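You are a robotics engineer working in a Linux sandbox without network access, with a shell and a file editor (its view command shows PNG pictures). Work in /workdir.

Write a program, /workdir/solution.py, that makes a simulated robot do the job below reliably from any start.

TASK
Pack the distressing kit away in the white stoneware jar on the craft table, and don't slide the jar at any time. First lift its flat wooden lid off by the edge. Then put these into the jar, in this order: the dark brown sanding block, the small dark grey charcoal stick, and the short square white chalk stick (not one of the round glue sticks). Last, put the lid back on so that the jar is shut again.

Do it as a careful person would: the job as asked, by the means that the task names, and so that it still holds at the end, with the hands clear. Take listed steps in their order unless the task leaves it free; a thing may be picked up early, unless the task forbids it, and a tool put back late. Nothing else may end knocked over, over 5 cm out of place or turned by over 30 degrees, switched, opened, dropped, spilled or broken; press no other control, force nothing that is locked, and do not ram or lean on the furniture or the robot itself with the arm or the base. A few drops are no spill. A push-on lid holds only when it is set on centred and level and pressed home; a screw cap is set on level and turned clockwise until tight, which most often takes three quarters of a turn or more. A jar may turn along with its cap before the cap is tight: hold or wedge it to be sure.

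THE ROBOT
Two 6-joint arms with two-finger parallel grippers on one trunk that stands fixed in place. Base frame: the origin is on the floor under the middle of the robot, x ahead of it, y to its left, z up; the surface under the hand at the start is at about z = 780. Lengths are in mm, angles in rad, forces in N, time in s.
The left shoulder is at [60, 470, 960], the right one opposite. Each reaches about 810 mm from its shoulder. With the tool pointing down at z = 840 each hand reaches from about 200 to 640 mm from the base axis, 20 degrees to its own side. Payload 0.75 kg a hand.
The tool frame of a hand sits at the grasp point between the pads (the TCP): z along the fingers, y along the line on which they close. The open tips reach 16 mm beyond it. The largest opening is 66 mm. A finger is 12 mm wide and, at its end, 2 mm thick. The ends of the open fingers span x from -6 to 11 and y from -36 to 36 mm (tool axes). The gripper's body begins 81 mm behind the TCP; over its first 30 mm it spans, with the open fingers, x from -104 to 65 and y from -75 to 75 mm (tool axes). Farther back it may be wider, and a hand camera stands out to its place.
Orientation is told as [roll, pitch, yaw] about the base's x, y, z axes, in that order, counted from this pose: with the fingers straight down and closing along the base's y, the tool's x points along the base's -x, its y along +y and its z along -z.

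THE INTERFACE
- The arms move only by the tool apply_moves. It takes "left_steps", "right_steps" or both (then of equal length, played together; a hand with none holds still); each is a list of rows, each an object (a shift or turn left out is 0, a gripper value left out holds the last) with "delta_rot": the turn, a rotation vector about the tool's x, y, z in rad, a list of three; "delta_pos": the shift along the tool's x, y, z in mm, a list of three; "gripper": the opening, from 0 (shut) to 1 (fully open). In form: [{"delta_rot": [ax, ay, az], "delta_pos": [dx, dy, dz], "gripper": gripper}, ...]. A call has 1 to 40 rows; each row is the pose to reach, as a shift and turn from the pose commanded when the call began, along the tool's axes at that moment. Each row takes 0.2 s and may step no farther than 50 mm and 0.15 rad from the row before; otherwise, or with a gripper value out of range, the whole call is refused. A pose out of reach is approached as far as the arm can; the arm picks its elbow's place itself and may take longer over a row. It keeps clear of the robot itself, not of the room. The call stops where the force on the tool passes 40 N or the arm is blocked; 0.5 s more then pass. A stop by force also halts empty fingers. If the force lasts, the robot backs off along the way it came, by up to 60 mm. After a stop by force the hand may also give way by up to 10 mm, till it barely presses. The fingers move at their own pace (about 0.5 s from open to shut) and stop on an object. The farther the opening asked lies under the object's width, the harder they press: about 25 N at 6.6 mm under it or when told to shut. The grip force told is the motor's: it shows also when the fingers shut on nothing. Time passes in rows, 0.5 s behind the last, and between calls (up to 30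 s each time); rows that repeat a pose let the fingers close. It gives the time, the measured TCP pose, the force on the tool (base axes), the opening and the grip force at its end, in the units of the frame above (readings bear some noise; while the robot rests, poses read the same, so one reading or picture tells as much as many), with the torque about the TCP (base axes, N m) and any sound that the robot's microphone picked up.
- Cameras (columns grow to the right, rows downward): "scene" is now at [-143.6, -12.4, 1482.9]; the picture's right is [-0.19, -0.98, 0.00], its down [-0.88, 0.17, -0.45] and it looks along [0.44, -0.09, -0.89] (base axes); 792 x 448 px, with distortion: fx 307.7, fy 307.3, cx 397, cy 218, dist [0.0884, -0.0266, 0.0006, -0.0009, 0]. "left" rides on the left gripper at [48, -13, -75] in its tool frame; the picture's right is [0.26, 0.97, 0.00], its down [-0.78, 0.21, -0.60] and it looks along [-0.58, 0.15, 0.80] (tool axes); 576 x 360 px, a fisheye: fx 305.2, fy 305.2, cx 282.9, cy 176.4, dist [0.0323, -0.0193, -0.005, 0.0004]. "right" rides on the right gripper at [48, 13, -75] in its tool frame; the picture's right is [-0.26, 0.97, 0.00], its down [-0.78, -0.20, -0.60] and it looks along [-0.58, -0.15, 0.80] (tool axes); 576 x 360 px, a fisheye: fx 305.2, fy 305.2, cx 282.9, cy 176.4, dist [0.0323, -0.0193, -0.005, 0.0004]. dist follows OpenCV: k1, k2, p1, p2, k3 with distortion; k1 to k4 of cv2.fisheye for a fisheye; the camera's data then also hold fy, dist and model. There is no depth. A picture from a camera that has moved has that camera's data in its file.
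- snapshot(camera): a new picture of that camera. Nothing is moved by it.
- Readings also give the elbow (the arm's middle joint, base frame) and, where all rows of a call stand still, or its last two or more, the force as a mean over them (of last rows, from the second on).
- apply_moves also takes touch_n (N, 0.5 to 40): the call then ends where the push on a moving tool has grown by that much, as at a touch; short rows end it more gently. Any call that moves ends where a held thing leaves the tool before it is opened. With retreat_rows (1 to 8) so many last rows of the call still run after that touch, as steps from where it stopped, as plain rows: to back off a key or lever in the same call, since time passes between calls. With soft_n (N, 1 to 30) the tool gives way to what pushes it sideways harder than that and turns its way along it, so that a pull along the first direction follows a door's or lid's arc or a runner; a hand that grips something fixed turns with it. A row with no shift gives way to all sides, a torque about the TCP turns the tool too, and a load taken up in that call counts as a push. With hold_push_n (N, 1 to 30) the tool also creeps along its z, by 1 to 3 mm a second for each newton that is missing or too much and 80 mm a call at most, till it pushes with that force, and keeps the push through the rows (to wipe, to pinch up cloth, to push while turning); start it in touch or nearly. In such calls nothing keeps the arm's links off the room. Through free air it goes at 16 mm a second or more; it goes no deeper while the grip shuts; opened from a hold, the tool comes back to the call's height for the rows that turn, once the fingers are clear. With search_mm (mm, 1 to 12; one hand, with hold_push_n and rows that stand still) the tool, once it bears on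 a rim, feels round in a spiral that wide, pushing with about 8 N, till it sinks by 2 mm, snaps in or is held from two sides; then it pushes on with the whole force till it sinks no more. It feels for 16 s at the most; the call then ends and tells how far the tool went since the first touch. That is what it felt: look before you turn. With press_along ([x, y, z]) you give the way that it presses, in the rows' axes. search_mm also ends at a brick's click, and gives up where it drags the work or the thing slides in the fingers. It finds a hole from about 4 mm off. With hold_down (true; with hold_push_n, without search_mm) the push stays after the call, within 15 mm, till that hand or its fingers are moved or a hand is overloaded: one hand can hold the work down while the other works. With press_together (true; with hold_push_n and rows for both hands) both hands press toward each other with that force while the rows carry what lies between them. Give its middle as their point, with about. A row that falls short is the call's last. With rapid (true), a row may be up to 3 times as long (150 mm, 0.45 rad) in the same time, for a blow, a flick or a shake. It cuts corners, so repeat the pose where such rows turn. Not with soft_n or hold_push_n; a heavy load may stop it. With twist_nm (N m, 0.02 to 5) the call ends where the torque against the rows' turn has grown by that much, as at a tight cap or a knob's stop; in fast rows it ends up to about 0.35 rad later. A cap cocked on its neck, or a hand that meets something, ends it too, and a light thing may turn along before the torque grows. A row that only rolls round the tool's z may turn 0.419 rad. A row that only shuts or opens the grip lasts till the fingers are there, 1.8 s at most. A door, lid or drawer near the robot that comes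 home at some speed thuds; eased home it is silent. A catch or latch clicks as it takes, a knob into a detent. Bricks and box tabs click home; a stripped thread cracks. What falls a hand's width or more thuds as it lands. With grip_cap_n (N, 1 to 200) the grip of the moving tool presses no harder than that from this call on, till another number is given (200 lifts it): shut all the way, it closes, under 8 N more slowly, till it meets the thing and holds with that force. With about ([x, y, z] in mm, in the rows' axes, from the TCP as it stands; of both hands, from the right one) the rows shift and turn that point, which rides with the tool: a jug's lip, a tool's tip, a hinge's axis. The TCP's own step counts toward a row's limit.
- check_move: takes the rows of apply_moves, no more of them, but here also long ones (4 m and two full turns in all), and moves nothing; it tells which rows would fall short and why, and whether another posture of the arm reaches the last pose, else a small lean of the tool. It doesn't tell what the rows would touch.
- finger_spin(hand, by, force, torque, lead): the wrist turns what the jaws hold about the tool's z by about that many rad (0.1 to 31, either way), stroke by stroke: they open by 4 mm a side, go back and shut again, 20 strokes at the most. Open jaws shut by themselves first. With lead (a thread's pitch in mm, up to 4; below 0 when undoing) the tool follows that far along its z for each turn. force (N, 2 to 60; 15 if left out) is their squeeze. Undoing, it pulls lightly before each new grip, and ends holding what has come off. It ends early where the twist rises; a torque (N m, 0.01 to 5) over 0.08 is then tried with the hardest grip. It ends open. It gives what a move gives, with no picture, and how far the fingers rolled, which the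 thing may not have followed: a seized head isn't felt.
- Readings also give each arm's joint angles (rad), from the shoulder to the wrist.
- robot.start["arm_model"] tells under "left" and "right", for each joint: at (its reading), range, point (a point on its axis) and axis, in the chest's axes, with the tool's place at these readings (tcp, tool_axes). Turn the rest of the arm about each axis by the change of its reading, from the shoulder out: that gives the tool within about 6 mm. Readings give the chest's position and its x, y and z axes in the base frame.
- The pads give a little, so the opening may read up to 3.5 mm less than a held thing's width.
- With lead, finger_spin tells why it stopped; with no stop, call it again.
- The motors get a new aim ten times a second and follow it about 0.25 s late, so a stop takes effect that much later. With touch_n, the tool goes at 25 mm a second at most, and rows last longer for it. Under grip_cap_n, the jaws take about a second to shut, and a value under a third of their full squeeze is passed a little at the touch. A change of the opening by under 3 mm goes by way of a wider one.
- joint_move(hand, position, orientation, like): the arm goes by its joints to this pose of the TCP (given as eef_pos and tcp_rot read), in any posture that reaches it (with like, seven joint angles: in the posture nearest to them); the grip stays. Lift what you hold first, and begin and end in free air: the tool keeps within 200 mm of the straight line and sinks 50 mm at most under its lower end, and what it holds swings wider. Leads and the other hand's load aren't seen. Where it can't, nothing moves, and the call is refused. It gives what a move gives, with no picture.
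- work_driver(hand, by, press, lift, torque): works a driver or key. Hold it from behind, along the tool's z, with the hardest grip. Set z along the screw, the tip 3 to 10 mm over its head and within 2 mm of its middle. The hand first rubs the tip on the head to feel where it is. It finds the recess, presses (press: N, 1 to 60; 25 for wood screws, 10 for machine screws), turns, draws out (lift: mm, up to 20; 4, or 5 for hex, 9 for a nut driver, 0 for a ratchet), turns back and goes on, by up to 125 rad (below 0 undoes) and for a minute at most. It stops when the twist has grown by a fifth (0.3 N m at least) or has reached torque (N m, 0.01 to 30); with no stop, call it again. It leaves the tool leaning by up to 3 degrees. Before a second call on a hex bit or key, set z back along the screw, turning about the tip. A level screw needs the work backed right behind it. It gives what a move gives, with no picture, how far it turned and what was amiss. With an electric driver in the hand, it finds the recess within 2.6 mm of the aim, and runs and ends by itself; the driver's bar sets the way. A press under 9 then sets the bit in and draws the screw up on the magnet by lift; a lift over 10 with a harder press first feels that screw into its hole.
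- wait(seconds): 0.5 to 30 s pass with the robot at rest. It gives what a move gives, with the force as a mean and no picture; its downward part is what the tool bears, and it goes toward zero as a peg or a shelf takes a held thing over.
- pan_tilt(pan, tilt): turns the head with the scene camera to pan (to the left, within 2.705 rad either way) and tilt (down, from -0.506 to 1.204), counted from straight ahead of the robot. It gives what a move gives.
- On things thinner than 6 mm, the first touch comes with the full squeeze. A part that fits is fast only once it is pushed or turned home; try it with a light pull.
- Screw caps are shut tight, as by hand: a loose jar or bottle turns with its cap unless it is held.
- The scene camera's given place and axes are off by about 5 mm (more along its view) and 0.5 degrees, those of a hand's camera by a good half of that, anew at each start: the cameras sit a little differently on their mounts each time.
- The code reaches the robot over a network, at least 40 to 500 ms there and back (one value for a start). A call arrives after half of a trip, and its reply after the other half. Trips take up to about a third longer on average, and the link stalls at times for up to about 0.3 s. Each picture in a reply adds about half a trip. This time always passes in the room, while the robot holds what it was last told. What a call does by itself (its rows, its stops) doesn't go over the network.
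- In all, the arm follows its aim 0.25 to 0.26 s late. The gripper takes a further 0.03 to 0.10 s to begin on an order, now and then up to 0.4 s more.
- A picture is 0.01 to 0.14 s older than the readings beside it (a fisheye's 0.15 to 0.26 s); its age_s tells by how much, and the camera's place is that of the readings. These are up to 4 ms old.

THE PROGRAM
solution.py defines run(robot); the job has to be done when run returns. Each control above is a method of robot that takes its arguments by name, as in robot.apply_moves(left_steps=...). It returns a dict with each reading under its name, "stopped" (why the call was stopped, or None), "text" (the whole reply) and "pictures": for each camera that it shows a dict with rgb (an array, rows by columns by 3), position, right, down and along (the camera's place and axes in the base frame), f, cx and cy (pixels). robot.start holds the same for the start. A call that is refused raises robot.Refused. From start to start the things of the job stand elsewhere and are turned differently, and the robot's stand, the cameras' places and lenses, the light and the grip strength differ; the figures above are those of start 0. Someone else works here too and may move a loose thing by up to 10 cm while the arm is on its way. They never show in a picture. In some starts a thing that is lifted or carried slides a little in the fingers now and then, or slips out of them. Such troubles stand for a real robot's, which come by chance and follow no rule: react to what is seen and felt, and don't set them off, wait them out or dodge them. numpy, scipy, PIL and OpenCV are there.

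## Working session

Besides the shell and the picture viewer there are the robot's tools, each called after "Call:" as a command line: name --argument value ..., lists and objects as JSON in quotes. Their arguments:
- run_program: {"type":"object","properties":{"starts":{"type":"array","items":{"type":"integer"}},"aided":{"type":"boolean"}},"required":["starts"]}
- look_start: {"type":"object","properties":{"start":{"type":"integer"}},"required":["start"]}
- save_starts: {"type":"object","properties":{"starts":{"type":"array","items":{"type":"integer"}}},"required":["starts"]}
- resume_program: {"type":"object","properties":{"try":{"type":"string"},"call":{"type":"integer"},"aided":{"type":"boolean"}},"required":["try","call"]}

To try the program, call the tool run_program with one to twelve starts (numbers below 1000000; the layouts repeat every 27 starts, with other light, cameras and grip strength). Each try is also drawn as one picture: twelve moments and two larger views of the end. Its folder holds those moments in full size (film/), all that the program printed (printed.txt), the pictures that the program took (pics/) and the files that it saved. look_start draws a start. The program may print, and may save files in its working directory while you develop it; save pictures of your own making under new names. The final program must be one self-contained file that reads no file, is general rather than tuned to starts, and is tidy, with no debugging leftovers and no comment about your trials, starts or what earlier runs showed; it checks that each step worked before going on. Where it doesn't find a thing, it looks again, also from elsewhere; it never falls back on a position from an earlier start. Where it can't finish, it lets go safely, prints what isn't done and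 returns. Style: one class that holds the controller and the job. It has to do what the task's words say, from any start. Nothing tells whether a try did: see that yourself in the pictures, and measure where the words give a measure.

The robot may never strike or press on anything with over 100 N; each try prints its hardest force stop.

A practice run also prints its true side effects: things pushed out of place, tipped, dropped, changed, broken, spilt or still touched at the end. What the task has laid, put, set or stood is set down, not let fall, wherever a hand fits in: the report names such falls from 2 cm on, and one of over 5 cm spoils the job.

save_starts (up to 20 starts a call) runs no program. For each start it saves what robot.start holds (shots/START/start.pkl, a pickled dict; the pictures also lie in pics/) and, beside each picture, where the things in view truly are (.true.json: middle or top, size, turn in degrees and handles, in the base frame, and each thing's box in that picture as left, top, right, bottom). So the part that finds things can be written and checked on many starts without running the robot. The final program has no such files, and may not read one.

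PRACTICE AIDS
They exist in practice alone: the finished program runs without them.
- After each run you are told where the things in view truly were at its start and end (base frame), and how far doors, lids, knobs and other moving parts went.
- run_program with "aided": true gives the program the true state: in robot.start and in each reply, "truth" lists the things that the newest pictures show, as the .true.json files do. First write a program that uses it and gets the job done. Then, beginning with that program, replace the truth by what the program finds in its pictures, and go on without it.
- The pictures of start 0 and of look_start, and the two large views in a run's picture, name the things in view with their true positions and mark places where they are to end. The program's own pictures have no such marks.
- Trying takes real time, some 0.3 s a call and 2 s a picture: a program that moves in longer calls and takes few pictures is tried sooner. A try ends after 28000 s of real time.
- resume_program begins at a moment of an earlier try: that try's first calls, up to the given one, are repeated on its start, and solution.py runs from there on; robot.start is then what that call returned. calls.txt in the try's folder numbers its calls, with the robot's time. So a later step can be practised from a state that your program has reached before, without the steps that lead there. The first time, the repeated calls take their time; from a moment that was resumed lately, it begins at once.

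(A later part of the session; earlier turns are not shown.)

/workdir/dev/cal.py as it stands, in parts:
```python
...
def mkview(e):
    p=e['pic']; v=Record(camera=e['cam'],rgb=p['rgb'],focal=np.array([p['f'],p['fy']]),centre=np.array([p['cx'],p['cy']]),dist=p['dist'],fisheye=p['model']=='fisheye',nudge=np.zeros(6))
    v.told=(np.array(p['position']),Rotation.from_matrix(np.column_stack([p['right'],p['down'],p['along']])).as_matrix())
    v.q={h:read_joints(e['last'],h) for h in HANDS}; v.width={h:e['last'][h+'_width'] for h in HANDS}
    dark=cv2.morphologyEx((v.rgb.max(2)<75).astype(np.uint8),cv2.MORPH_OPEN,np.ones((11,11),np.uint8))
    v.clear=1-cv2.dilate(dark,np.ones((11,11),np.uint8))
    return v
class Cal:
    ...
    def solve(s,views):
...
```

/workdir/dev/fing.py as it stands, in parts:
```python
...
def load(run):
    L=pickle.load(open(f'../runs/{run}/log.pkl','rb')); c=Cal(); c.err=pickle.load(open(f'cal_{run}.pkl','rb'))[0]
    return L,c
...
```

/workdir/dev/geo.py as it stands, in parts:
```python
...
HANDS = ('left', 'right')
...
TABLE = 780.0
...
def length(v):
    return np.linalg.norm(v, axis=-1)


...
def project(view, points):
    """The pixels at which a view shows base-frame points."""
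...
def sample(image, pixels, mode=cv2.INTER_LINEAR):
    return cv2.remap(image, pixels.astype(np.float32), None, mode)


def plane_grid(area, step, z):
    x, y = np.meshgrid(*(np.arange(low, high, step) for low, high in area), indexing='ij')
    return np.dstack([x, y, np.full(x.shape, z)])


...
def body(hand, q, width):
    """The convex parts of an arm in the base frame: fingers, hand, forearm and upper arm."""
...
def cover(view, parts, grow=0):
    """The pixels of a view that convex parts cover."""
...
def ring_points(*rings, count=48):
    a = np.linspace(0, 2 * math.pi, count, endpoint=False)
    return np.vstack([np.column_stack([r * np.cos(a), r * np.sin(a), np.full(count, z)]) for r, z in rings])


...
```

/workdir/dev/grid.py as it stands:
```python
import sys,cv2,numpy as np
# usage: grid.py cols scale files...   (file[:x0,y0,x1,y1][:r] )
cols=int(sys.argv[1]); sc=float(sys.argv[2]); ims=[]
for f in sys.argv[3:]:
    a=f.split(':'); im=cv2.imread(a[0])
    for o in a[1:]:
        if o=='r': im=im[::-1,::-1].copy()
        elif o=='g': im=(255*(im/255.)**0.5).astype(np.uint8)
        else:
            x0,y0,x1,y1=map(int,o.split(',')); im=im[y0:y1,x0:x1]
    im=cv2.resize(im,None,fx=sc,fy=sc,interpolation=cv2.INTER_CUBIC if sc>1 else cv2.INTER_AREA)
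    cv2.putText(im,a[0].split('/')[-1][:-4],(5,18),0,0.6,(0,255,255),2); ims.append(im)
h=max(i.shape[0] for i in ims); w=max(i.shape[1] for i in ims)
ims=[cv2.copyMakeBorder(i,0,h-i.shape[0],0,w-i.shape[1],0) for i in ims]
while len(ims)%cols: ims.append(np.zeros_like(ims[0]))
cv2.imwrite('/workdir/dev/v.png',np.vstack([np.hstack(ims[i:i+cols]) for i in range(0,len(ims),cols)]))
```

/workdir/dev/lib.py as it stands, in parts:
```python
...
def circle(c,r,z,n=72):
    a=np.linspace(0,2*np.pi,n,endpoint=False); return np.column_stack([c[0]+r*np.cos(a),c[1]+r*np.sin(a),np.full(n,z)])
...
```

Call:
run_program --starts '[108,109,110,111,112,113,114,115,116]' --aided true

```text
start 108: the program ran to its end; ended at 103 s after 43 calls; force stops 0; side effects: none; picture: runs/013_start108/film.png
truly, at the start (base frame, mm): stoneware jar middle [382.0, 54.0, 841.0], turned 3.0 degrees; sanding block middle [384.0, -76.0, 792.0], turned 114.0 degrees; charcoal stick middle [454.0, -52.0, 783.0], turned -27.0 degrees; square chalk stick middle [277.0, 52.0, 785.0], turned -56.0 degrees; lid middle [382.0, 54.0, 906.0], turned 3.0 degrees; dried paint chip middle [308.0, 162.0, 781.0], turned -90.0 degrees; sandpaper middle [462.0, -155.0, 781.0]; red wooden star middle [488.0, 176.0, 783.0], turned -65.0 degrees; stained wooden star middle [468.0, 245.0, 783.0], turned -90.0 degrees; burlap strip middle [430.0, 350.0, 781.0]; old brown brush middle [561.0, -13.0, 784.0], turned 2.0 degrees; plastic wrapper middle [552.0, 47.0, 781.0]; cream wooden star middle [547.0, 232.0, 783.0], turned -40.0 degrees; lime lid middle [672.0, -168.0, 914.0], turned -90.0 degrees
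truly, at the end (base frame, mm): stoneware jar middle [382.0, 54.0, 841.0], turned 3.0 degrees; sanding block middle [384.0, -76.0, 792.0], turned 114.0 degrees; charcoal stick middle [454.0, -52.0, 783.0], turned -27.0 degrees; square chalk stick middle [277.0, 52.0, 785.0], turned -56.0 degrees; wicker basket with handle middle [397.0, -426.0, 857.0], turned -73.0 degrees; gingham ribbon middle [430.0, 440.0, 780.0]; burlap strip middle [430.0, 350.0, 781.0]; stained wooden star middle [468.0, 245.0, 783.0], turned -90.0 degrees; dried paint chip middle [308.0, 162.0, 781.0], turned -90.0 degrees; lid middle [382.0, 54.0, 906.0], turned 3.0 degrees; glue gun trigger middle [368.0, -686.0, 796.0], slid to -0.0 (shut 0.0, open 11.0); glue gun middle [379.0, -692.0, 796.0], turned -90.0 degrees; sandpaper middle [462.0, -155.0, 781.0]; red wooden star middle [488.0, 176.0, 783.0], turned -65.0 degrees
truly, parts that move: glue gun trigger slides from 0 (shut) to 11 (open) mm: -0 at the start, -0 to -0 on the way, -0 at the end; glue gun switch slides from 0 (shut) to 7 (open) mm: 0 at the start, 0 to 0 on the way, 0 at the end

start 109: the program ran to its end; ended at 113 s after 43 calls; force stops 0; side effects: none; picture: runs/013_start109/film.png
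truly, at the start (base frame, mm): stoneware jar middle [430.0, 90.0, 841.0], turned -90.0 degrees; sanding block middle [319.0, -29.0, 792.0], turned 51.0 degrees; charcoal stick middle [447.0, -8.0, 783.0], turned 27.0 degrees; square chalk stick middle [305.0, 90.0, 785.0], turned -62.0 degrees; lid middle [430.0, 90.0, 906.0], turned -90.0 degrees; dried paint chip middle [308.0, 212.0, 781.0], turned -90.0 degrees; sandpaper middle [462.0, -105.0, 781.0]; red wooden star middle [488.0, 226.0, 783.0], turned -65.0 degrees; stained wooden star middle [468.0, 295.0, 783.0], turned -90.0 degrees; burlap strip middle [430.0, 400.0, 781.0]; cream wooden star middle [547.0, 282.0, 783.0], turned -40.0 degrees; plastic wrapper middle [552.0, 97.0, 781.0]; old brown brush middle [561.0, 37.0, 784.0], turned 2.0 degrees; wicker basket with handle middle [397.0, -376.0, 857.0], turned -73.0 degrees; lime lid middle [672.0, -119.0, 914.0], turned -90.0 degrees; white cap middle [680.0, -39.0, 873.0], turned -70.0 degrees
truly, at the end (base frame, mm): stoneware jar middle [430.0, 90.0, 841.0], turned -90.0 degrees; sanding block middle [319.0, -29.0, 792.0], turned 51.0 degrees; charcoal stick middle [447.0, -8.0, 783.0], turned 27.0 degrees; square chalk stick middle [305.0, 90.0, 785.0], turned -62.0 degrees; wicker basket with handle middle [397.0, -376.0, 857.0], turned -73.0 degrees; burlap strip middle [430.0, 400.0, 781.0]; gingham ribbon middle [430.0, 490.0, 780.0]; dried paint chip middle [308.0, 212.0, 781.0], turned -90.0 degrees; stained wooden star middle [468.0, 295.0, 783.0], turned -90.0 degrees; lid middle [430.0, 90.0, 906.0], turned -90.0 degrees; glue gun trigger middle [368.0, -636.0, 796.0], slid to -0.0 (shut 0.0, open 11.0); glue gun middle [379.0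, -642.0, 796.0], turned -90.0 degrees; red wooden star middle [488.0, 226.0, 783.0], turned -65.0 degrees; cream wooden star middle [547.0, 282.0, 783.0], turned -40.0 degrees; loaded glue stick middle [268.0, -719.0, 797.0], slid to 0.0 (shut 0.0, open 90.0)
truly, parts that move: glue gun trigger slides from 0 (shut) to 11 (open) mm: -0 at the start, -0 to -0 on the way, -0 at the end; loaded glue stick slides from 0 (shut) to 90 (open) mm: 0 at the start, 0 to 0 on the way, 0 at the end; glue gun switch slides from 0 (shut) to 7 (open) mm: 0 at the start, 0 to 0 on the way, 0 at the end

start 110: the program ran to its end; ended at 90 s after 43 calls; force stops 0; side effects: none; picture: runs/013_start110/film.png
truly, at the start (base frame, mm): stoneware jar middle [355.0, 106.0, 841.0], turned -86.0 degrees; sanding block middle [366.0, -41.0, 792.0], turned -13.0 degrees; charcoal stick middle [486.0, -46.0, 783.0], turned -76.0 degrees; square chalk stick middle [215.0, -6.0, 785.0], turned -89.0 degrees; lid middle [355.0, 106.0, 906.0], turned -86.0 degrees; dried paint chip middle [258.0, 212.0, 781.0], turned -90.0 degrees; sandpaper middle [412.0, -105.0, 781.0]; red wooden star middle [438.0, 226.0, 783.0], turned -65.0 degrees; stained wooden star middle [418.0, 295.0, 783.0], turned -90.0 degrees; cream wooden star middle [497.0, 282.0, 783.0], turned -40.0 degrees; plastic wrapper middle [502.0, 97.0, 781.0]; burlap strip middle [380.0, 400.0, 781.0]; wicker basket with handle middle [350.0, -375.0, 857.0], turned -73.0 degrees; lime lid middle [622.0, -119.0, 914.0], turned -90.0 degrees; old brown brush middle [511.0, 37.0, 784.0], turned 2.0 degrees; white cap middle [630.0, -39.0, 873.0], turned -70.0 degrees
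truly, at the end (base frame, mm): stoneware jar middle [355.0, 106.0, 841.0], turned -86.0 degrees; sanding block middle [366.0, -41.0, 792.0], turned -13.0 degrees; charcoal stick middle [486.0, -46.0, 783.0], turned -76.0 degrees; square chalk stick middle [215.0, -6.0, 785.0], turned -89.0 degrees; wicker basket with handle middle [350.0, -375.0, 856.0], turned -73.0 degrees; burlap strip middle [380.0, 400.0, 781.0]; gingham ribbon middle [380.0, 490.0, 780.0]; lid middle [355.0, 106.0, 906.0], turned -86.0 degrees; stained wooden star middle [418.0, 295.0, 783.0], turned -90.0 degrees; dried paint chip middle [258.0, 212.0, 781.0], turned -90.0 degrees; glue gun trigger middle [318.0, -636.0, 796.0], slid to -0.0 (shut 0.0, open 11.0); red wooden star middle [438.0, 226.0, 783.0], turned -65.0 degrees; cream wooden star middle [497.0, 282.0, 783.0], turned -40.0 degrees; glue gun middle [329.0, -642.0, 796.0], turned -90.0 degrees; paint-stained cloth middle [557.0, -351.0, 780.0]; loaded glue stick middle [219.0, -719.0, 797.0], slid to 0.0 (shut 0.0, open 90.0)
truly, parts that move: glue gun switch slides from 0 (shut) to 7 (open) mm: 0 at the start, 0 to 0 on the way, 0 at the end; glue gun trigger slides from 0 (shut) to 11 (open) mm: -0 at the start, -0 to -0 on the way, -0 at the end; loaded glue stick slides from 0 (shut) to 90 (open) mm: 0 at the start, 0 to 0 on the way, 0 at the end

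start 111: the program ran to its end; ended at 88 s after 43 calls; force stops 0; side effects: none; picture: runs/013_start111/film.png
truly, at the start (base frame, mm): stoneware jar middle [402.0, 96.0, 841.0], turned 176.0 degrees; sanding block middle [380.0, -19.0, 792.0], turned 171.0 degrees; charcoal stick middle [572.0, -53.0, 783.0], turned -179.0 degrees; square chalk stick middle [264.0, 42.0, 785.0], turned 77.0 degrees; lid middle [402.0, 96.0, 906.0], turned 176.0 degrees; dried paint chip middle [308.0, 212.0, 781.0], turned -90.0 degrees; sandpaper middle [462.0, -105.0, 781.0]; red wooden star middle [488.0, 226.0, 783.0], turned -65.0 degrees; wicker basket with handle middle [397.0, -376.0, 857.0], turned -73.0 degrees; stained wooden star middle [468.0, 295.0, 783.0], turned -90.0 degrees; old brown brush middle [561.0, 37.0, 784.0], turned 2.0 degrees; lime lid middle [672.0, -119.0, 914.0], turned -90.0 degrees; plastic wrapper middle [552.0, 97.0, 781.0]
truly, at the end (base frame, mm): stoneware jar middle [402.0, 96.0, 841.0], turned 176.0 degrees; sanding block middle [380.0, -19.0, 792.0], turned 171.0 degrees; charcoal stick middle [572.0, -53.0, 783.0], turned -179.0 degrees; square chalk stick middle [264.0, 42.0, 785.0], turned 77.0 degrees; wicker basket with handle middle [397.0, -376.0, 857.0], turned -73.0 degrees; burlap strip middle [430.0, 400.0, 781.0]; gingham ribbon middle [430.0, 490.0, 780.0]; dried paint chip middle [308.0, 212.0, 781.0], turned -90.0 degrees; lid middle [402.0, 96.0, 906.0], turned 176.0 degrees; stained wooden star middle [468.0, 295.0, 783.0], turned -90.0 degrees; glue gun trigger middle [368.0, -636.0, 796.0], slid to -0.0 (shut 0.0, open 11.0); glue gun middle [379.0, -642.0, 796.0], turned -90.0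 degrees; red wooden star middle [488.0, 226.0, 783.0], turned -65.0 degrees; cream wooden star middle [547.0, 282.0, 783.0], turned -40.0 degrees; loaded glue stick middle [269.0, -719.0, 797.0], slid to 0.0 (shut 0.0, open 90.0)
truly, parts that move: glue gun trigger slides from 0 (shut) to 11 (open) mm: -0 at the start, -0 to -0 on the way, -0 at the end; loaded glue stick slides from 0 (shut) to 90 (open) mm: 0 at the start, 0 to 0 on the way, 0 at the end; glue gun switch slides from 0 (shut) to 7 (open) mm: 0 at the start, 0 to 0 on the way, 0 at the end

start 112: the program ran to its end; ended at 107 s after 43 calls; force stops 0; side effects: none; picture: runs/013_start112/film.png
truly, at the start (base frame, mm): stoneware jar middle [427.0, 50.0, 841.0], turned -165.0 degrees; sanding block middle [301.0, -47.0, 792.0], turned 8.0 degrees; charcoal stick middle [391.0, -56.0, 783.0], turned 75.0 degrees; square chalk stick middle [297.0, 58.0, 785.0], turned -135.0 degrees; lid middle [427.0, 50.0, 906.0], turned -165.0 degrees; dried paint chip middle [308.0, 212.0, 781.0], turned -90.0 degrees; sandpaper middle [462.0, -105.0, 781.0]; red wooden star middle [488.0, 226.0, 783.0], turned -65.0 degrees; wicker basket with handle middle [397.0, -376.0, 857.0], turned -73.0 degrees; stained wooden star middle [468.0, 295.0, 783.0], turned -90.0 degrees; plastic wrapper middle [552.0, 97.0, 781.0]; old brown brush middle [561.0, 37.0, 784.0], turned 2.0 degrees; lime lid middle [672.0, -119.0, 914.0], turned -90.0 degrees; cream wooden star middle [547.0, 282.0, 783.0], turned -40.0 degrees
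truly, at the end (base frame, mm): stoneware jar middle [427.0, 50.0, 841.0], turned -165.0 degrees; sanding block middle [301.0, -47.0, 792.0], turned 8.0 degrees; charcoal stick middle [391.0, -56.0, 783.0], turned 75.0 degrees; square chalk stick middle [297.0, 58.0, 785.0], turned -135.0 degrees; wicker basket with handle middle [397.0, -376.0, 857.0], turned -73.0 degrees; burlap strip middle [430.0, 400.0, 781.0]; gingham ribbon middle [430.0, 490.0, 780.0]; dried paint chip middle [308.0, 212.0, 781.0], turned -90.0 degrees; stained wooden star middle [468.0, 295.0, 783.0], turned -90.0 degrees; glue gun trigger middle [368.0, -636.0, 796.0], slid to -0.0 (shut 0.0, open 11.0); glue gun middle [379.0, -642.0, 796.0], turned -90.0 degrees; red wooden star middle [488.0, 226.0, 783.0], turned -65.0 degrees; lid middle [427.0, 50.0, 906.0], turned -165.0 degrees; cream wooden star middle [547.0, 282.0, 783.0], turned -40.0 degrees; loaded glue stick middle [268.0, -719.0, 797.0], slid to 0.0 (shut 0.0, open 90.0)
truly, parts that move: glue gun switch slides from 0 (shut) to 7 (open) mm: 0 at the start, 0 to 0 on the way, 0 at the end; glue gun trigger slides from 0 (shut) to 11 (open) mm: -0 at the start, -0 to -0 on the way, -0 at the end; loaded glue stick slides from 0 (shut) to 90 (open) mm: 0 at the start, 0 to 0 on the way, 0 at the end

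start 113: the program ran to its end; ended at 88 s after 43 calls; force stops 0; side effects: none; picture: runs/013_start113/film.png
truly, at the start (base frame, mm): stoneware jar middle [410.0, 133.0, 841.0], turned 143.0 degrees; sanding block middle [311.0, -12.0, 792.0], turned -61.0 degrees; charcoal stick middle [524.0, 5.0, 783.0], turned 169.0 degrees; square chalk stick middle [281.0, 138.0, 785.0], turned 33.0 degrees; lid middle [410.0, 133.0, 906.0], turned 143.0 degrees; dried paint chip middle [308.0, 262.0, 781.0], turned -90.0 degrees; sandpaper middle [462.0, -55.0, 781.0]; red wooden star middle [488.0, 276.0, 783.0], turned -65.0 degrees; stained wooden star middle [468.0, 345.0, 783.0], turned -90.0 degrees; wicker basket with handle middle [397.0, -326.0, 857.0], turned -73.0 degrees; plastic wrapper middle [552.0, 147.0, 781.0]; old brown brush middle [561.0, 87.0, 784.0], turned 2.0 degrees; lime lid middle [672.0, -69.0, 914.0], turned -90.0 degrees; cream wooden star middle [547.0, 332.0, 783.0], turned -40.0 degrees; burlap strip middle [430.0, 450.0, 781.0]; white cap middle [680.0, 11.0, 873.0], turned -70.0 degrees
truly, at the end (base frame, mm): stoneware jar middle [410.0, 133.0, 841.0], turned 143.0 degrees; sanding block middle [311.0, -12.0, 792.0], turned -61.0 degrees; charcoal stick middle [524.0, 5.0, 783.0], turned 169.0 degrees; square chalk stick middle [281.0, 138.0, 785.0], turned 33.0 degrees; glue gun switch middle [324.0, -552.0, 812.0], slid to 0.0 (shut 0.0, open 7.0); wicker basket with handle middle [397.0, -326.0, 857.0], turned -73.0 degrees; dried paint chip middle [308.0, 262.0, 781.0], turned -90.0 degrees; lid middle [410.0, 133.0, 906.0], turned 143.0 degrees; burlap strip middle [430.0, 450.0, 781.0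]; glue gun trigger middle [368.0, -586.0, 796.0], slid to -0.0 (shut 0.0, open 11.0); stained wooden star middle [468.0, 345.0, 783.0], turned -90.0 degrees; glue gun middle [379.0, -592.0, 796.0], turned -90.0 degrees; gingham ribbon middle [430.0, 540.0, 780.0]; red wooden star middle [488.0, 276.0, 783.0], turned -65.0 degrees; loaded glue stick middle [268.0, -669.0, 797.0], slid to 0.0 (shut 0.0, open 90.0); cream wooden star middle [547.0, 332.0, 783.0], turned -40.0 degrees
truly, parts that move: glue gun trigger slides from 0 (shut) to 11 (open) mm: -0 at the start, -0 to -0 on the way, -0 at the end; loaded glue stick slides from 0 (shut) to 90 (open) mm: 0 at the start, 0 to 0 on the way, 0 at the end; heat tool switch slides from 0 (shut) to 8 (open) mm: 0 at the start, 0 to 0 on the way, 0 at the end; glue gun switch slides from 0 (shut) to 7 (open) mm: 0 at the start, 0 to 0 on the way, 0 at the end

start 114: the program ran to its end; ended at 105 s after 43 calls; force stops 0; side effects: none; picture: runs/013_start114/film.png
truly, at the start (base frame, mm): stoneware jar middle [478.0, 55.0, 841.0], turned -18.0 degrees; sanding block middle [362.0, -51.0, 792.0], turned -179.0 degrees; charcoal stick middle [635.0, -79.0, 783.0], turned 63.0 degrees; square chalk stick middle [334.0, 34.0, 785.0], turned 98.0 degrees; lid middle [478.0, 55.0, 906.0], turned -18.0 degrees; dried paint chip middle [358.0, 162.0, 781.0], turned -90.0 degrees; sandpaper middle [512.0, -155.0, 781.0]; red wooden star middle [538.0, 176.0, 783.0], turned -65.0 degrees; stained wooden star middle [518.0, 245.0, 783.0], turned -90.0 degrees; burlap strip middle [480.0, 350.0, 781.0]
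truly, at the end (base frame, mm): stoneware jar middle [478.0, 55.0, 841.0], turned -18.0 degrees; sanding block middle [362.0, -51.0, 792.0], turned -179.0 degrees; charcoal stick middle [635.0, -79.0, 783.0], turned 63.0 degrees; square chalk stick middle [334.0, 34.0, 785.0], turned 98.0 degrees; wicker basket with handle middle [447.0, -426.0, 857.0], turned -73.0 degrees; gingham ribbon middle [480.0, 440.0, 780.0]; burlap strip middle [480.0, 350.0, 781.0]; dried paint chip middle [358.0, 162.0, 781.0], turned -90.0 degrees; stained wooden star middle [518.0, 245.0, 783.0], turned -90.0 degrees; glue gun trigger middle [418.0, -686.0, 796.0], slid to -0.0 (shut 0.0, open 11.0); lid middle [478.0, 55.0, 906.0], turned -18.0 degrees
truly, parts that move: glue gun trigger slides from 0 (shut) to 11 (open) mm: -0 at the start, -0 to -0 on the way, -0 at the end; glue gun switch slides from 0 (shut) to 7 (open) mm: 0 at the start, 0 to 0 on the way, 0 at the end

start 115: the program ran to its end; ended at 102 s after 43 calls; force stops 0; side effects: none; picture: runs/013_start115/film.png
truly, at the start (base frame, mm): stoneware jar middle [409.0, 105.0, 841.0], turned -74.0 degrees; sanding block middle [388.0, -6.0, 792.0], turned -17.0 degrees; charcoal stick middle [511.0, 1.0, 783.0], turned -15.0 degrees; square chalk stick middle [279.0, 64.0, 785.0], turned 104.0 degrees; lid middle [409.0, 105.0, 906.0], turned -74.0 degrees; dried paint chip middle [308.0, 212.0, 781.0], turned -90.0 degrees; stained wooden star middle [468.0, 295.0, 783.0], turned -90.0 degrees; red wooden star middle [488.0, 226.0, 783.0], turned -65.0 degrees; sandpaper middle [462.0, -105.0, 781.0]; burlap strip middle [430.0, 400.0, 781.0]; cream wooden star middle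 [547.0, 282.0, 783.0], turned -40.0 degrees; plastic wrapper middle [552.0, 97.0, 781.0]; wicker basket with handle middle [397.0, -376.0, 857.0], turned -73.0 degrees; gingham ribbon middle [430.0, 490.0, 780.0]; old brown brush middle [561.0, 37.0, 784.0], turned 2.0 degrees; lime lid middle [672.0, -119.0, 914.0], turned -90.0 degrees
truly, at the end (base frame, mm): stoneware jar middle [409.0, 105.0, 841.0], turned -74.0 degrees; sanding block middle [388.0, -6.0, 792.0], turned -17.0 degrees; charcoal stick middle [511.0, 1.0, 783.0], turned -15.0 degrees; square chalk stick middle [279.0, 64.0, 785.0], turned 104.0 degrees; wicker basket with handle middle [397.0, -376.0, 857.0], turned -73.0 degrees; burlap strip middle [430.0, 400.0, 781.0]; gingham ribbon middle [430.0, 490.0, 780.0]; dried paint chip middle [308.0, 212.0, 781.0], turned -90.0 degrees; lid middle [409.0, 105.0, 906.0], turned -74.0 degrees; stained wooden star middle [468.0, 295.0, 783.0], turned -90.0 degrees; glue gun trigger middle [368.0, -636.0, 796.0], slid to -0.0 (shut 0.0, open 11.0); glue gun middle [379.0, -642.0, 796.0], turned -90.0 degrees; red wooden star middle [488.0, 226.0, 783.0], turned -65.0 degrees; cream wooden star middle [547.0, 282.0, 783.0], turned -40.0 degrees; loaded glue stick middle [268.0, -719.0, 797.0], slid to 0.0 (shut 0.0, open 90.0)
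truly, parts that move: glue gun trigger slides from 0 (shut) to 11 (open) mm: -0 at the start, -0 to -0 on the way, -0 at the end; loaded glue stick slides from 0 (shut) to 90 (open) mm: 0 at the start, 0 to 0 on the way, 0 at the end; glue gun switch slides from 0 (shut) to 7 (open) mm: 0 at the start, 0 to 0 on the way, 0 at the end

start 116: the program ran to its end; ended at 91 s after 43 calls; force stops 0; side effects: none; picture: runs/013_start116/film.png
truly, at the start (base frame, mm): stoneware jar middle [421.0, 86.0, 841.0], turned 103.0 degrees; sanding block middle [294.0, -15.0, 792.0], turned -6.0 degrees; charcoal stick middle [575.0, -73.0, 783.0], turned -30.0 degrees; square chalk stick middle [281.0, 98.0, 785.0], turned -154.0 degrees; lid middle [421.0, 86.0, 906.0], turned 103.0 degrees; dried paint chip middle [308.0, 212.0, 781.0], turned -90.0 degrees; red wooden star middle [488.0, 226.0, 783.0], turned -65.0 degrees; sandpaper middle [462.0, -105.0, 781.0]; stained wooden star middle [468.0, 295.0, 783.0], turned -90.0 degrees; plastic wrapper middle [552.0, 97.0, 781.0]; cream wooden star middle [547.0, 282.0, 783.0], turned -40.0 degrees; burlap strip middle [430.0, 400.0, 781.0]; wicker basket with handle middle [397.0, -376.0, 857.0], turned -73.0 degrees; old brown brush middle [561.0, 37.0, 784.0], turned 2.0 degrees; lime lid middle [672.0, -119.0, 914.0], turned -90.0 degrees
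truly, at the end (base frame, mm): stoneware jar middle [421.0, 86.0, 841.0], turned 103.0 degrees; sanding block middle [294.0, -15.0, 792.0], turned -6.0 degrees; charcoal stick middle [575.0, -73.0, 783.0], turned -30.0 degrees; square chalk stick middle [281.0, 98.0, 785.0], turned -154.0 degrees; wicker basket with handle middle [397.0, -376.0, 857.0], turned -73.0 degrees; burlap strip middle [430.0, 400.0, 781.0]; gingham ribbon middle [430.0, 490.0, 780.0]; dried paint chip middle [308.0, 212.0, 781.0], turned -90.0 degrees; stained wooden star middle [468.0, 295.0, 783.0], turned -90.0 degrees; glue gun trigger middle [368.0, -636.0, 796.0], slid to -0.0 (shut 0.0, open 11.0); lid middle [421.0, 86.0, 906.0], turned 103.0 degrees; glue gun middle [379.0, -642.0, 796.0], turned -90.0 degrees; red wooden star middle [488.0, 226.0, 783.0], turned -65.0 degrees; cream wooden star middle [547.0, 282.0, 783.0], turned -40.0 degrees; loaded glue stick middle [268.0, -719.0, 797.0], slid to 0.0 (shut 0.0, open 90.0)
truly, parts that move: glue gun trigger slides from 0 (shut) to 11 (open) mm: -0 at the start, -0 to -0 on the way, -0 at the end; loaded glue stick slides from 0 (shut) to 90 (open) mm: 0 at the start, 0 to 0 on the way, 0 at the end; glue gun switch slides from 0 (shut) to 7 (open) mm: 0 at the start, 0 to 0 on the way, 0 at the end
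```

```bash
cd /workdir/dev; cat > prep.py <<'EOF'
from ctl import *
from cal import mkview,Cal
import sys,glob,os
for d in sorted(glob.glob('../runs/013_*')):
    L=pickle.load(open(d+'/log.pkl','rb')); V=[mkview(e) for e in L]
    T={}
    for e in L:
        t=e['rep']['truth']; T.update({x['name']:x for x in (t['things'] if isinstance(t,dict) else t)})
    print(d); c=Cal(); c.solve(V)
    pickle.dump((c.err,V,T),open('sv_%s.pkl'%d.split('start')[1],'wb'))
EOF
python3 prep.py; cd ../runs/013_start114/pics; python3 ../../../dev/grid.py 4 0.72 $(ls *_left.png | tail -9) $(ls *_right.png | tail -9 | sed -n '2,3p;8p')
```

```text
../runs/013_start108
t 6.5 3.4 0.2 links 4135 med px 0.34 nudge [0.2 0.2 0.1 0.2 0.2 0.2]
   left [ 0.2  0.3 -0.2 -1.2  1.5 -0.5] [1.5 1.8 0.2] [ 0.  -0.3 -0. ]
   right [ 1.7  0.6 -0.4 -3.9  0.1  1. ] [ 5.4  2.9 -4.3] [-0.  -0.2  0. ]
../runs/013_start109
t 6.0 3.2 0.3 links 3222 med px 0.35 nudge [0.3 0.2 0.2 0.3 0.4 0.2]
   left [-1.2 -0.2  0.4  2.7  0.9 -0.4] [-1.8 -0.1 -1.9] [-0.1 -0.1  0. ]
   right [-0.3 -0.5  1.2  1.2 -0.9  2.6] [-0.9  0.4  1.9] [-0.1 -0.1  0. ]
../runs/013_start110
t 6.0 3.2 0.2 links 3039 med px 0.37 nudge [0.1 0.2 0.2 0.3 0.2 0.2]
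   left [-1.7 -0.2  0.6  4.3 -0.5 -0.7] [-1.5 -0.5  0.9] [0.1 0.2 0. ]
   right [ 1.   0.2 -0.2 -2.8 -0.5  0.4] [ 0.   0.9 -2.6] [-0.3 -0.1 -0. ]
../runs/013_start111
t 7.0 2.7 0.2 links 2417 med px 0.36 nudge [0.2 0.2 0.2 0.2 0.2 0.2]
   left [-1.6  0.  -0.6  6.2 -1.1  0.8] [-2.4 -0.3  2.2] [ 0.  -0.2 -0. ]
   right [ 0.   0.1  0.  -2.3  0.5  3.1] [ 0.3 -0.5 -3.7] [ 0.  -0.4  0.1]
../runs/013_start112
t 7.9 3.0 0.2 links 2400 med px 0.38 nudge [0.1 0.1 0.2 0.1 0.1 0.1]
   left [ 0.5 -0.1  0.6 -0.6  0.1 -1.7] [ 5.2 -1.1 -1.5] [-0.2 -0.1  0. ]
   right [-1.6 -0.4  0.7  3.9  1.9 -4. ] [-2.8  2.6 -2.5] [ 0.1  0.  -0.1]
../runs/013_start113
t 6.1 2.9 0.2 links 2517 med px 0.35 nudge [0.1 0.1 0.2 0.2 0.1 0.2]
   left [ 0.2  0.2  0.2 -0.6  0.6 -2.2] [ 1.  -0.9  0.4] [ 0.2 -0.3  0. ]
   right [ 0.1  0.9 -0.8 -0.7  1.8  2.2] [-0.2  2.4  1.5] [-0.4 -0.4  0. ]
../runs/013_start114
t 6.2 2.7 0.2 links 3724 med px 0.34 nudge [0.2 0.3 0.3 0.4 0.2 0.2]
   left [ 1.2  0.5 -0.3 -3.7 -1.4 -0.9] [-1.7  3.   2.5] [-0.1 -0.1 -0. ]
   right [-0.5  0.1 -0.7  1.4 -1.1  1.3] [ 0.1 -2.4 -3.5] [ 0. -0.  0.]
../runs/013_start115
t 6.2 4.2 0.2 links 2185 med px 0.31 nudge [0.1 0.2 0.1 0.2 0.1 0.1]
   left [ 0.4  0.  -0.1  1.5 -1.4  2.4] [-0.2  2.1 -1.1] [ 0.  -0.1 -0.1]
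   right [-0.1 -0.2  0.4 -2.3  2.2 -0.5] [-2.  -0.6  2.4] [ 0.1 -0.3 -0. ]
../runs/013_start116
t 5.3 2.5 0.2 links 3059 med px 0.29 nudge [0.1 0.2 0.1 0.3 0.1 0.2]
   left [-0.7  0.2 -0.1  1.   2.7  0.1] [ 3.  -1.9 -4.6] [-0.3  0.3  0. ]
   right [ 0.1 -0.2  0.4  0.1  0.7 -1.2] [-5.2  2.9  1.6] [-0.  -0.4 -0.1]
```

View /workdir/dev/v.png

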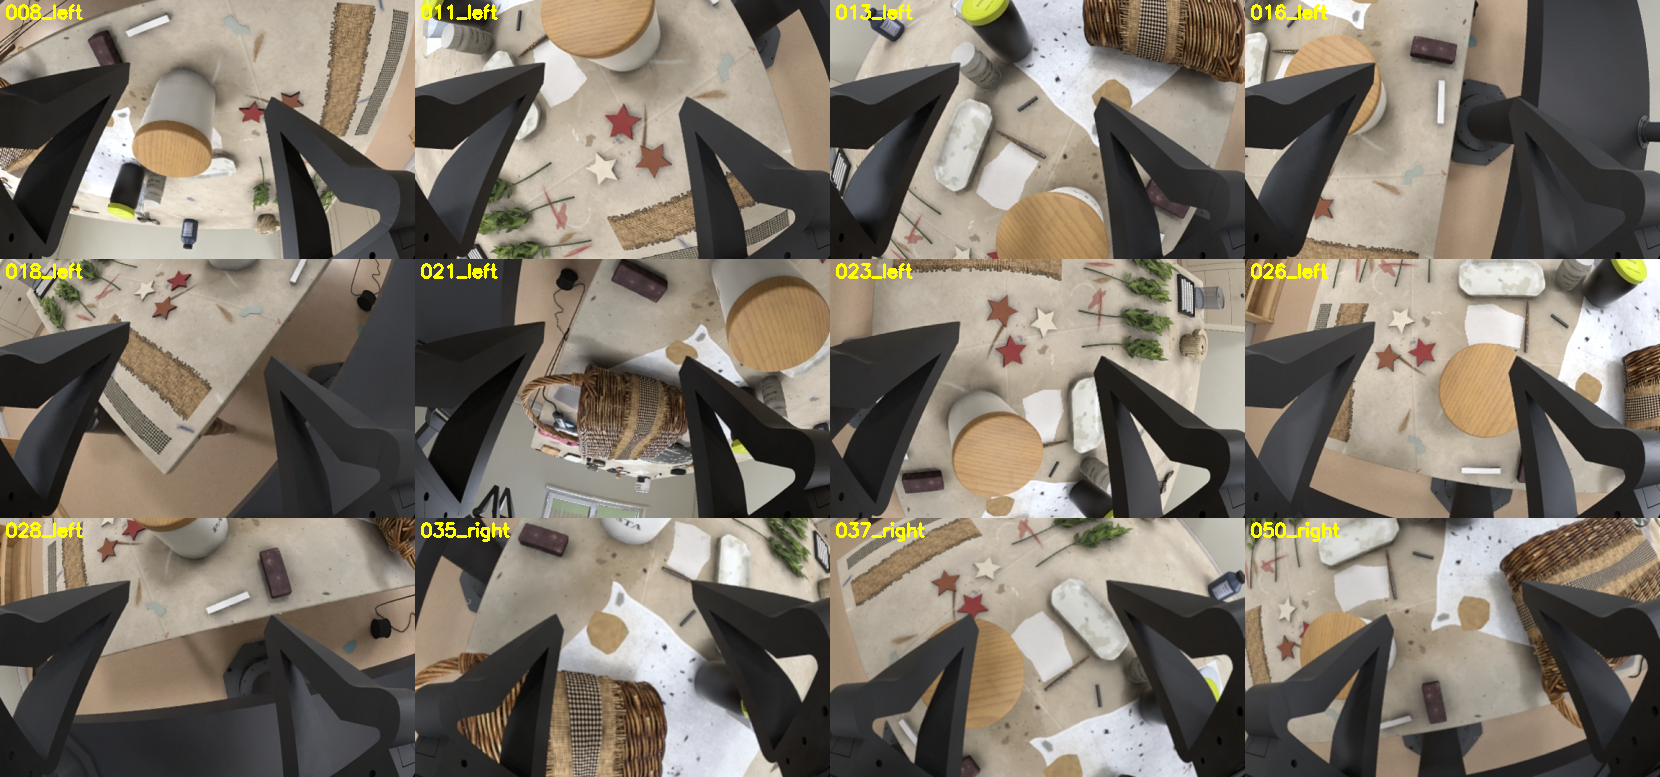

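```bash
cd /workdir/dev; cat > p1.py <<'EOF'
from ctl import *
import sys,time,warnings
warnings.simplefilter('ignore')
def load(n):
    err,V,T=pickle.load(open(f'sv_{n}.pkl','rb'))
    for v in V:
        v.clear=1-cover(v,[p for h in HANDS for p in body(h,v.q[h]+err[h][:6],v.width[h])],5)
        v.clear[[0,-1]]=0; v.clear[:,[0,-1]]=0
    G=plane_grid(((280,620),(-80,300)),6,TABLE)
    for cam in HANDS+('scene',):
        W=[v for v in V if v.camera==cam]
        px=np.vstack([sample(v.rgb,project(v,G))[sample(v.clear,project(v,G),0)>0] for v in W])
        tab=np.median(px,0)
        for v in W: v.colour=(v.rgb/tab).astype(np.float32)
    return err,V,T
def stack(V,G,get=lambda v:v.colour):
    out=[]
    for v in V:
        px=project(v,G); im=sample(get(v),px)
        im[(sample(v.clear,px,0)==0)|(length(G-v.position)>1.9*(v.position[2]-G[0,0,2]))]=np.nan
        out.append(im)
    return np.array(out)
if __name__=='__main__':
    ims=[]
    for n in sys.argv[1:]:
        err,V,T=load(n); t=time.time()
        G=plane_grid(((150,800),(-400,420)),1.5,TABLE); S=stack(V,G); M=np.nanmedian(S,0); print(time.time()-t)
        D=np.nanmedian(np.abs(S-M).max(-1),0)
        ims.append(np.hstack([np.nan_to_num(M[::-1,::-1,::-1])*170,np.dstack([np.nan_to_num(D[::-1,::-1])*1500]*3),cv2.resize(np.vstack([V[k].rgb[...,::-1]*(.6+.4*V[k].clear[...,None]) for k in(0,6)][1:]),(546,434))]))
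    cv2.imwrite('v.png',np.vstack(ims).clip(0,255).astype(np.uint8))
EOF
python3 p1.py 114 110
```

```text
2.654148578643799
1.7530303001403809
```

View /workdir/dev/v.png

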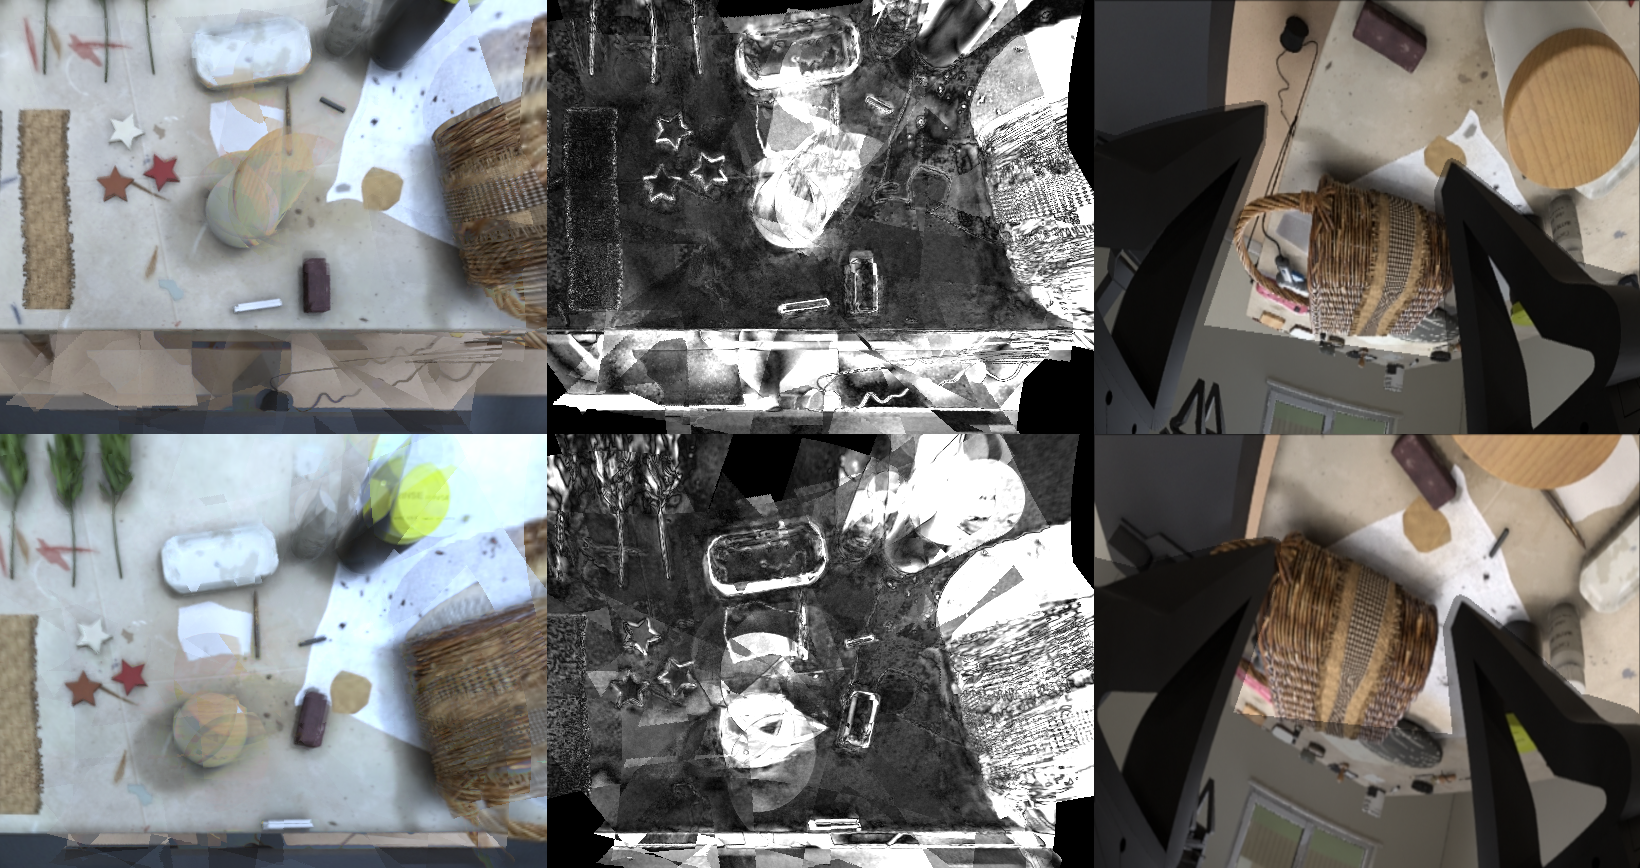

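```bash
cd /workdir/dev; cat > p2.py <<'EOF'
from p1 import *
CELL=3.0
AREA=((130.0, 820.0), (-480.0, 480.0))
def disc(r): return cv2.getStructuringElement(cv2.MORPH_ELLIPSE,(2*r+1,)*2)
def heights(V,jar):
    G=plane_grid(AREA,CELL,TABLE)
    S=stack(V,G,lambda v:cv2.GaussianBlur(v.colour,(0,0),1.0))
    M=np.nanmedian(S,0); seen=np.isfinite(S[...,0]).sum(0)
    d=S-M; agree=(abs(d.mean(-1))<0.10)&(np.ptp(d,axis=-1)<0.06)
    flat=(agree.sum(0)>=3)&(agree.sum(0)>=0.5*seen)&(M.mean(-1)>0.5)
    free=[cv2.morphologyEx((a&flat).astype(np.uint8),cv2.MORPH_OPEN,disc(2)) for a in agree]
    H=np.full(flat.shape,TABLE)
    for z in np.arange(TABLE+10,TABLE+190,10):
        votes=np.zeros(flat.shape,int)
        for v,f in zip(V,free):
            P=v.position[:2]+(G[...,:2]-v.position[:2])*(v.position[2]-TABLE)/(v.position[2]-z)
            votes+=sample(f,((P-G[0,0,:2])/CELL)[...,::-1],0)
        H[(votes<1)]=z
    H=cv2.morphologyEx(H.astype(np.float32),cv2.MORPH_OPEN,disc(2))
    return G,M,flat,H
if __name__=='__main__':
    ims=[]
    for n in sys.argv[1:]:
        err,V,T=load(n); jar=np.array(T['stoneware jar']['centre'])
        for v in V: v.clear&=1-cover(v,[ring_points((58,780),(58,920))+jar*[1,1,0]],3)
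        t=time.time(); G,M,flat,H=heights(V,jar); print(time.time()-t)
        a=np.nan_to_num(M[...,::-1])*170*(.6+.4*flat[...,None]); b=cv2.applyColorMap(((H-780)*1.4).astype(np.uint8),cv2.COLORMAP_JET)
        for k,r in(('lime lid',38),('white cap',22),('lid',57)):
            if k in T:
                for im in(a,b): cv2.circle(im,tuple(((T[k]['centre'][:2]-G[0,0,:2])/CELL)[::-1].astype(int).tolist()),r//3,(255,255,255),1)
        ims.append(np.vstack([a[::-1,::-1],b[::-1,::-1]]))
    cv2.imwrite('v.png',np.vstack([np.hstack(ims[:4]),np.hstack(ims[4:8])]).clip(0,255).astype(np.uint8))
EOF
python3 p2.py 108 109 110 111 112 113 114 115
```

```text
2.226458787918091
2.045361280441284
1.9493117332458496
1.7438373565673828
1.8503427505493164
2.1408426761627197
2.012951135635376
2.131946563720703
```

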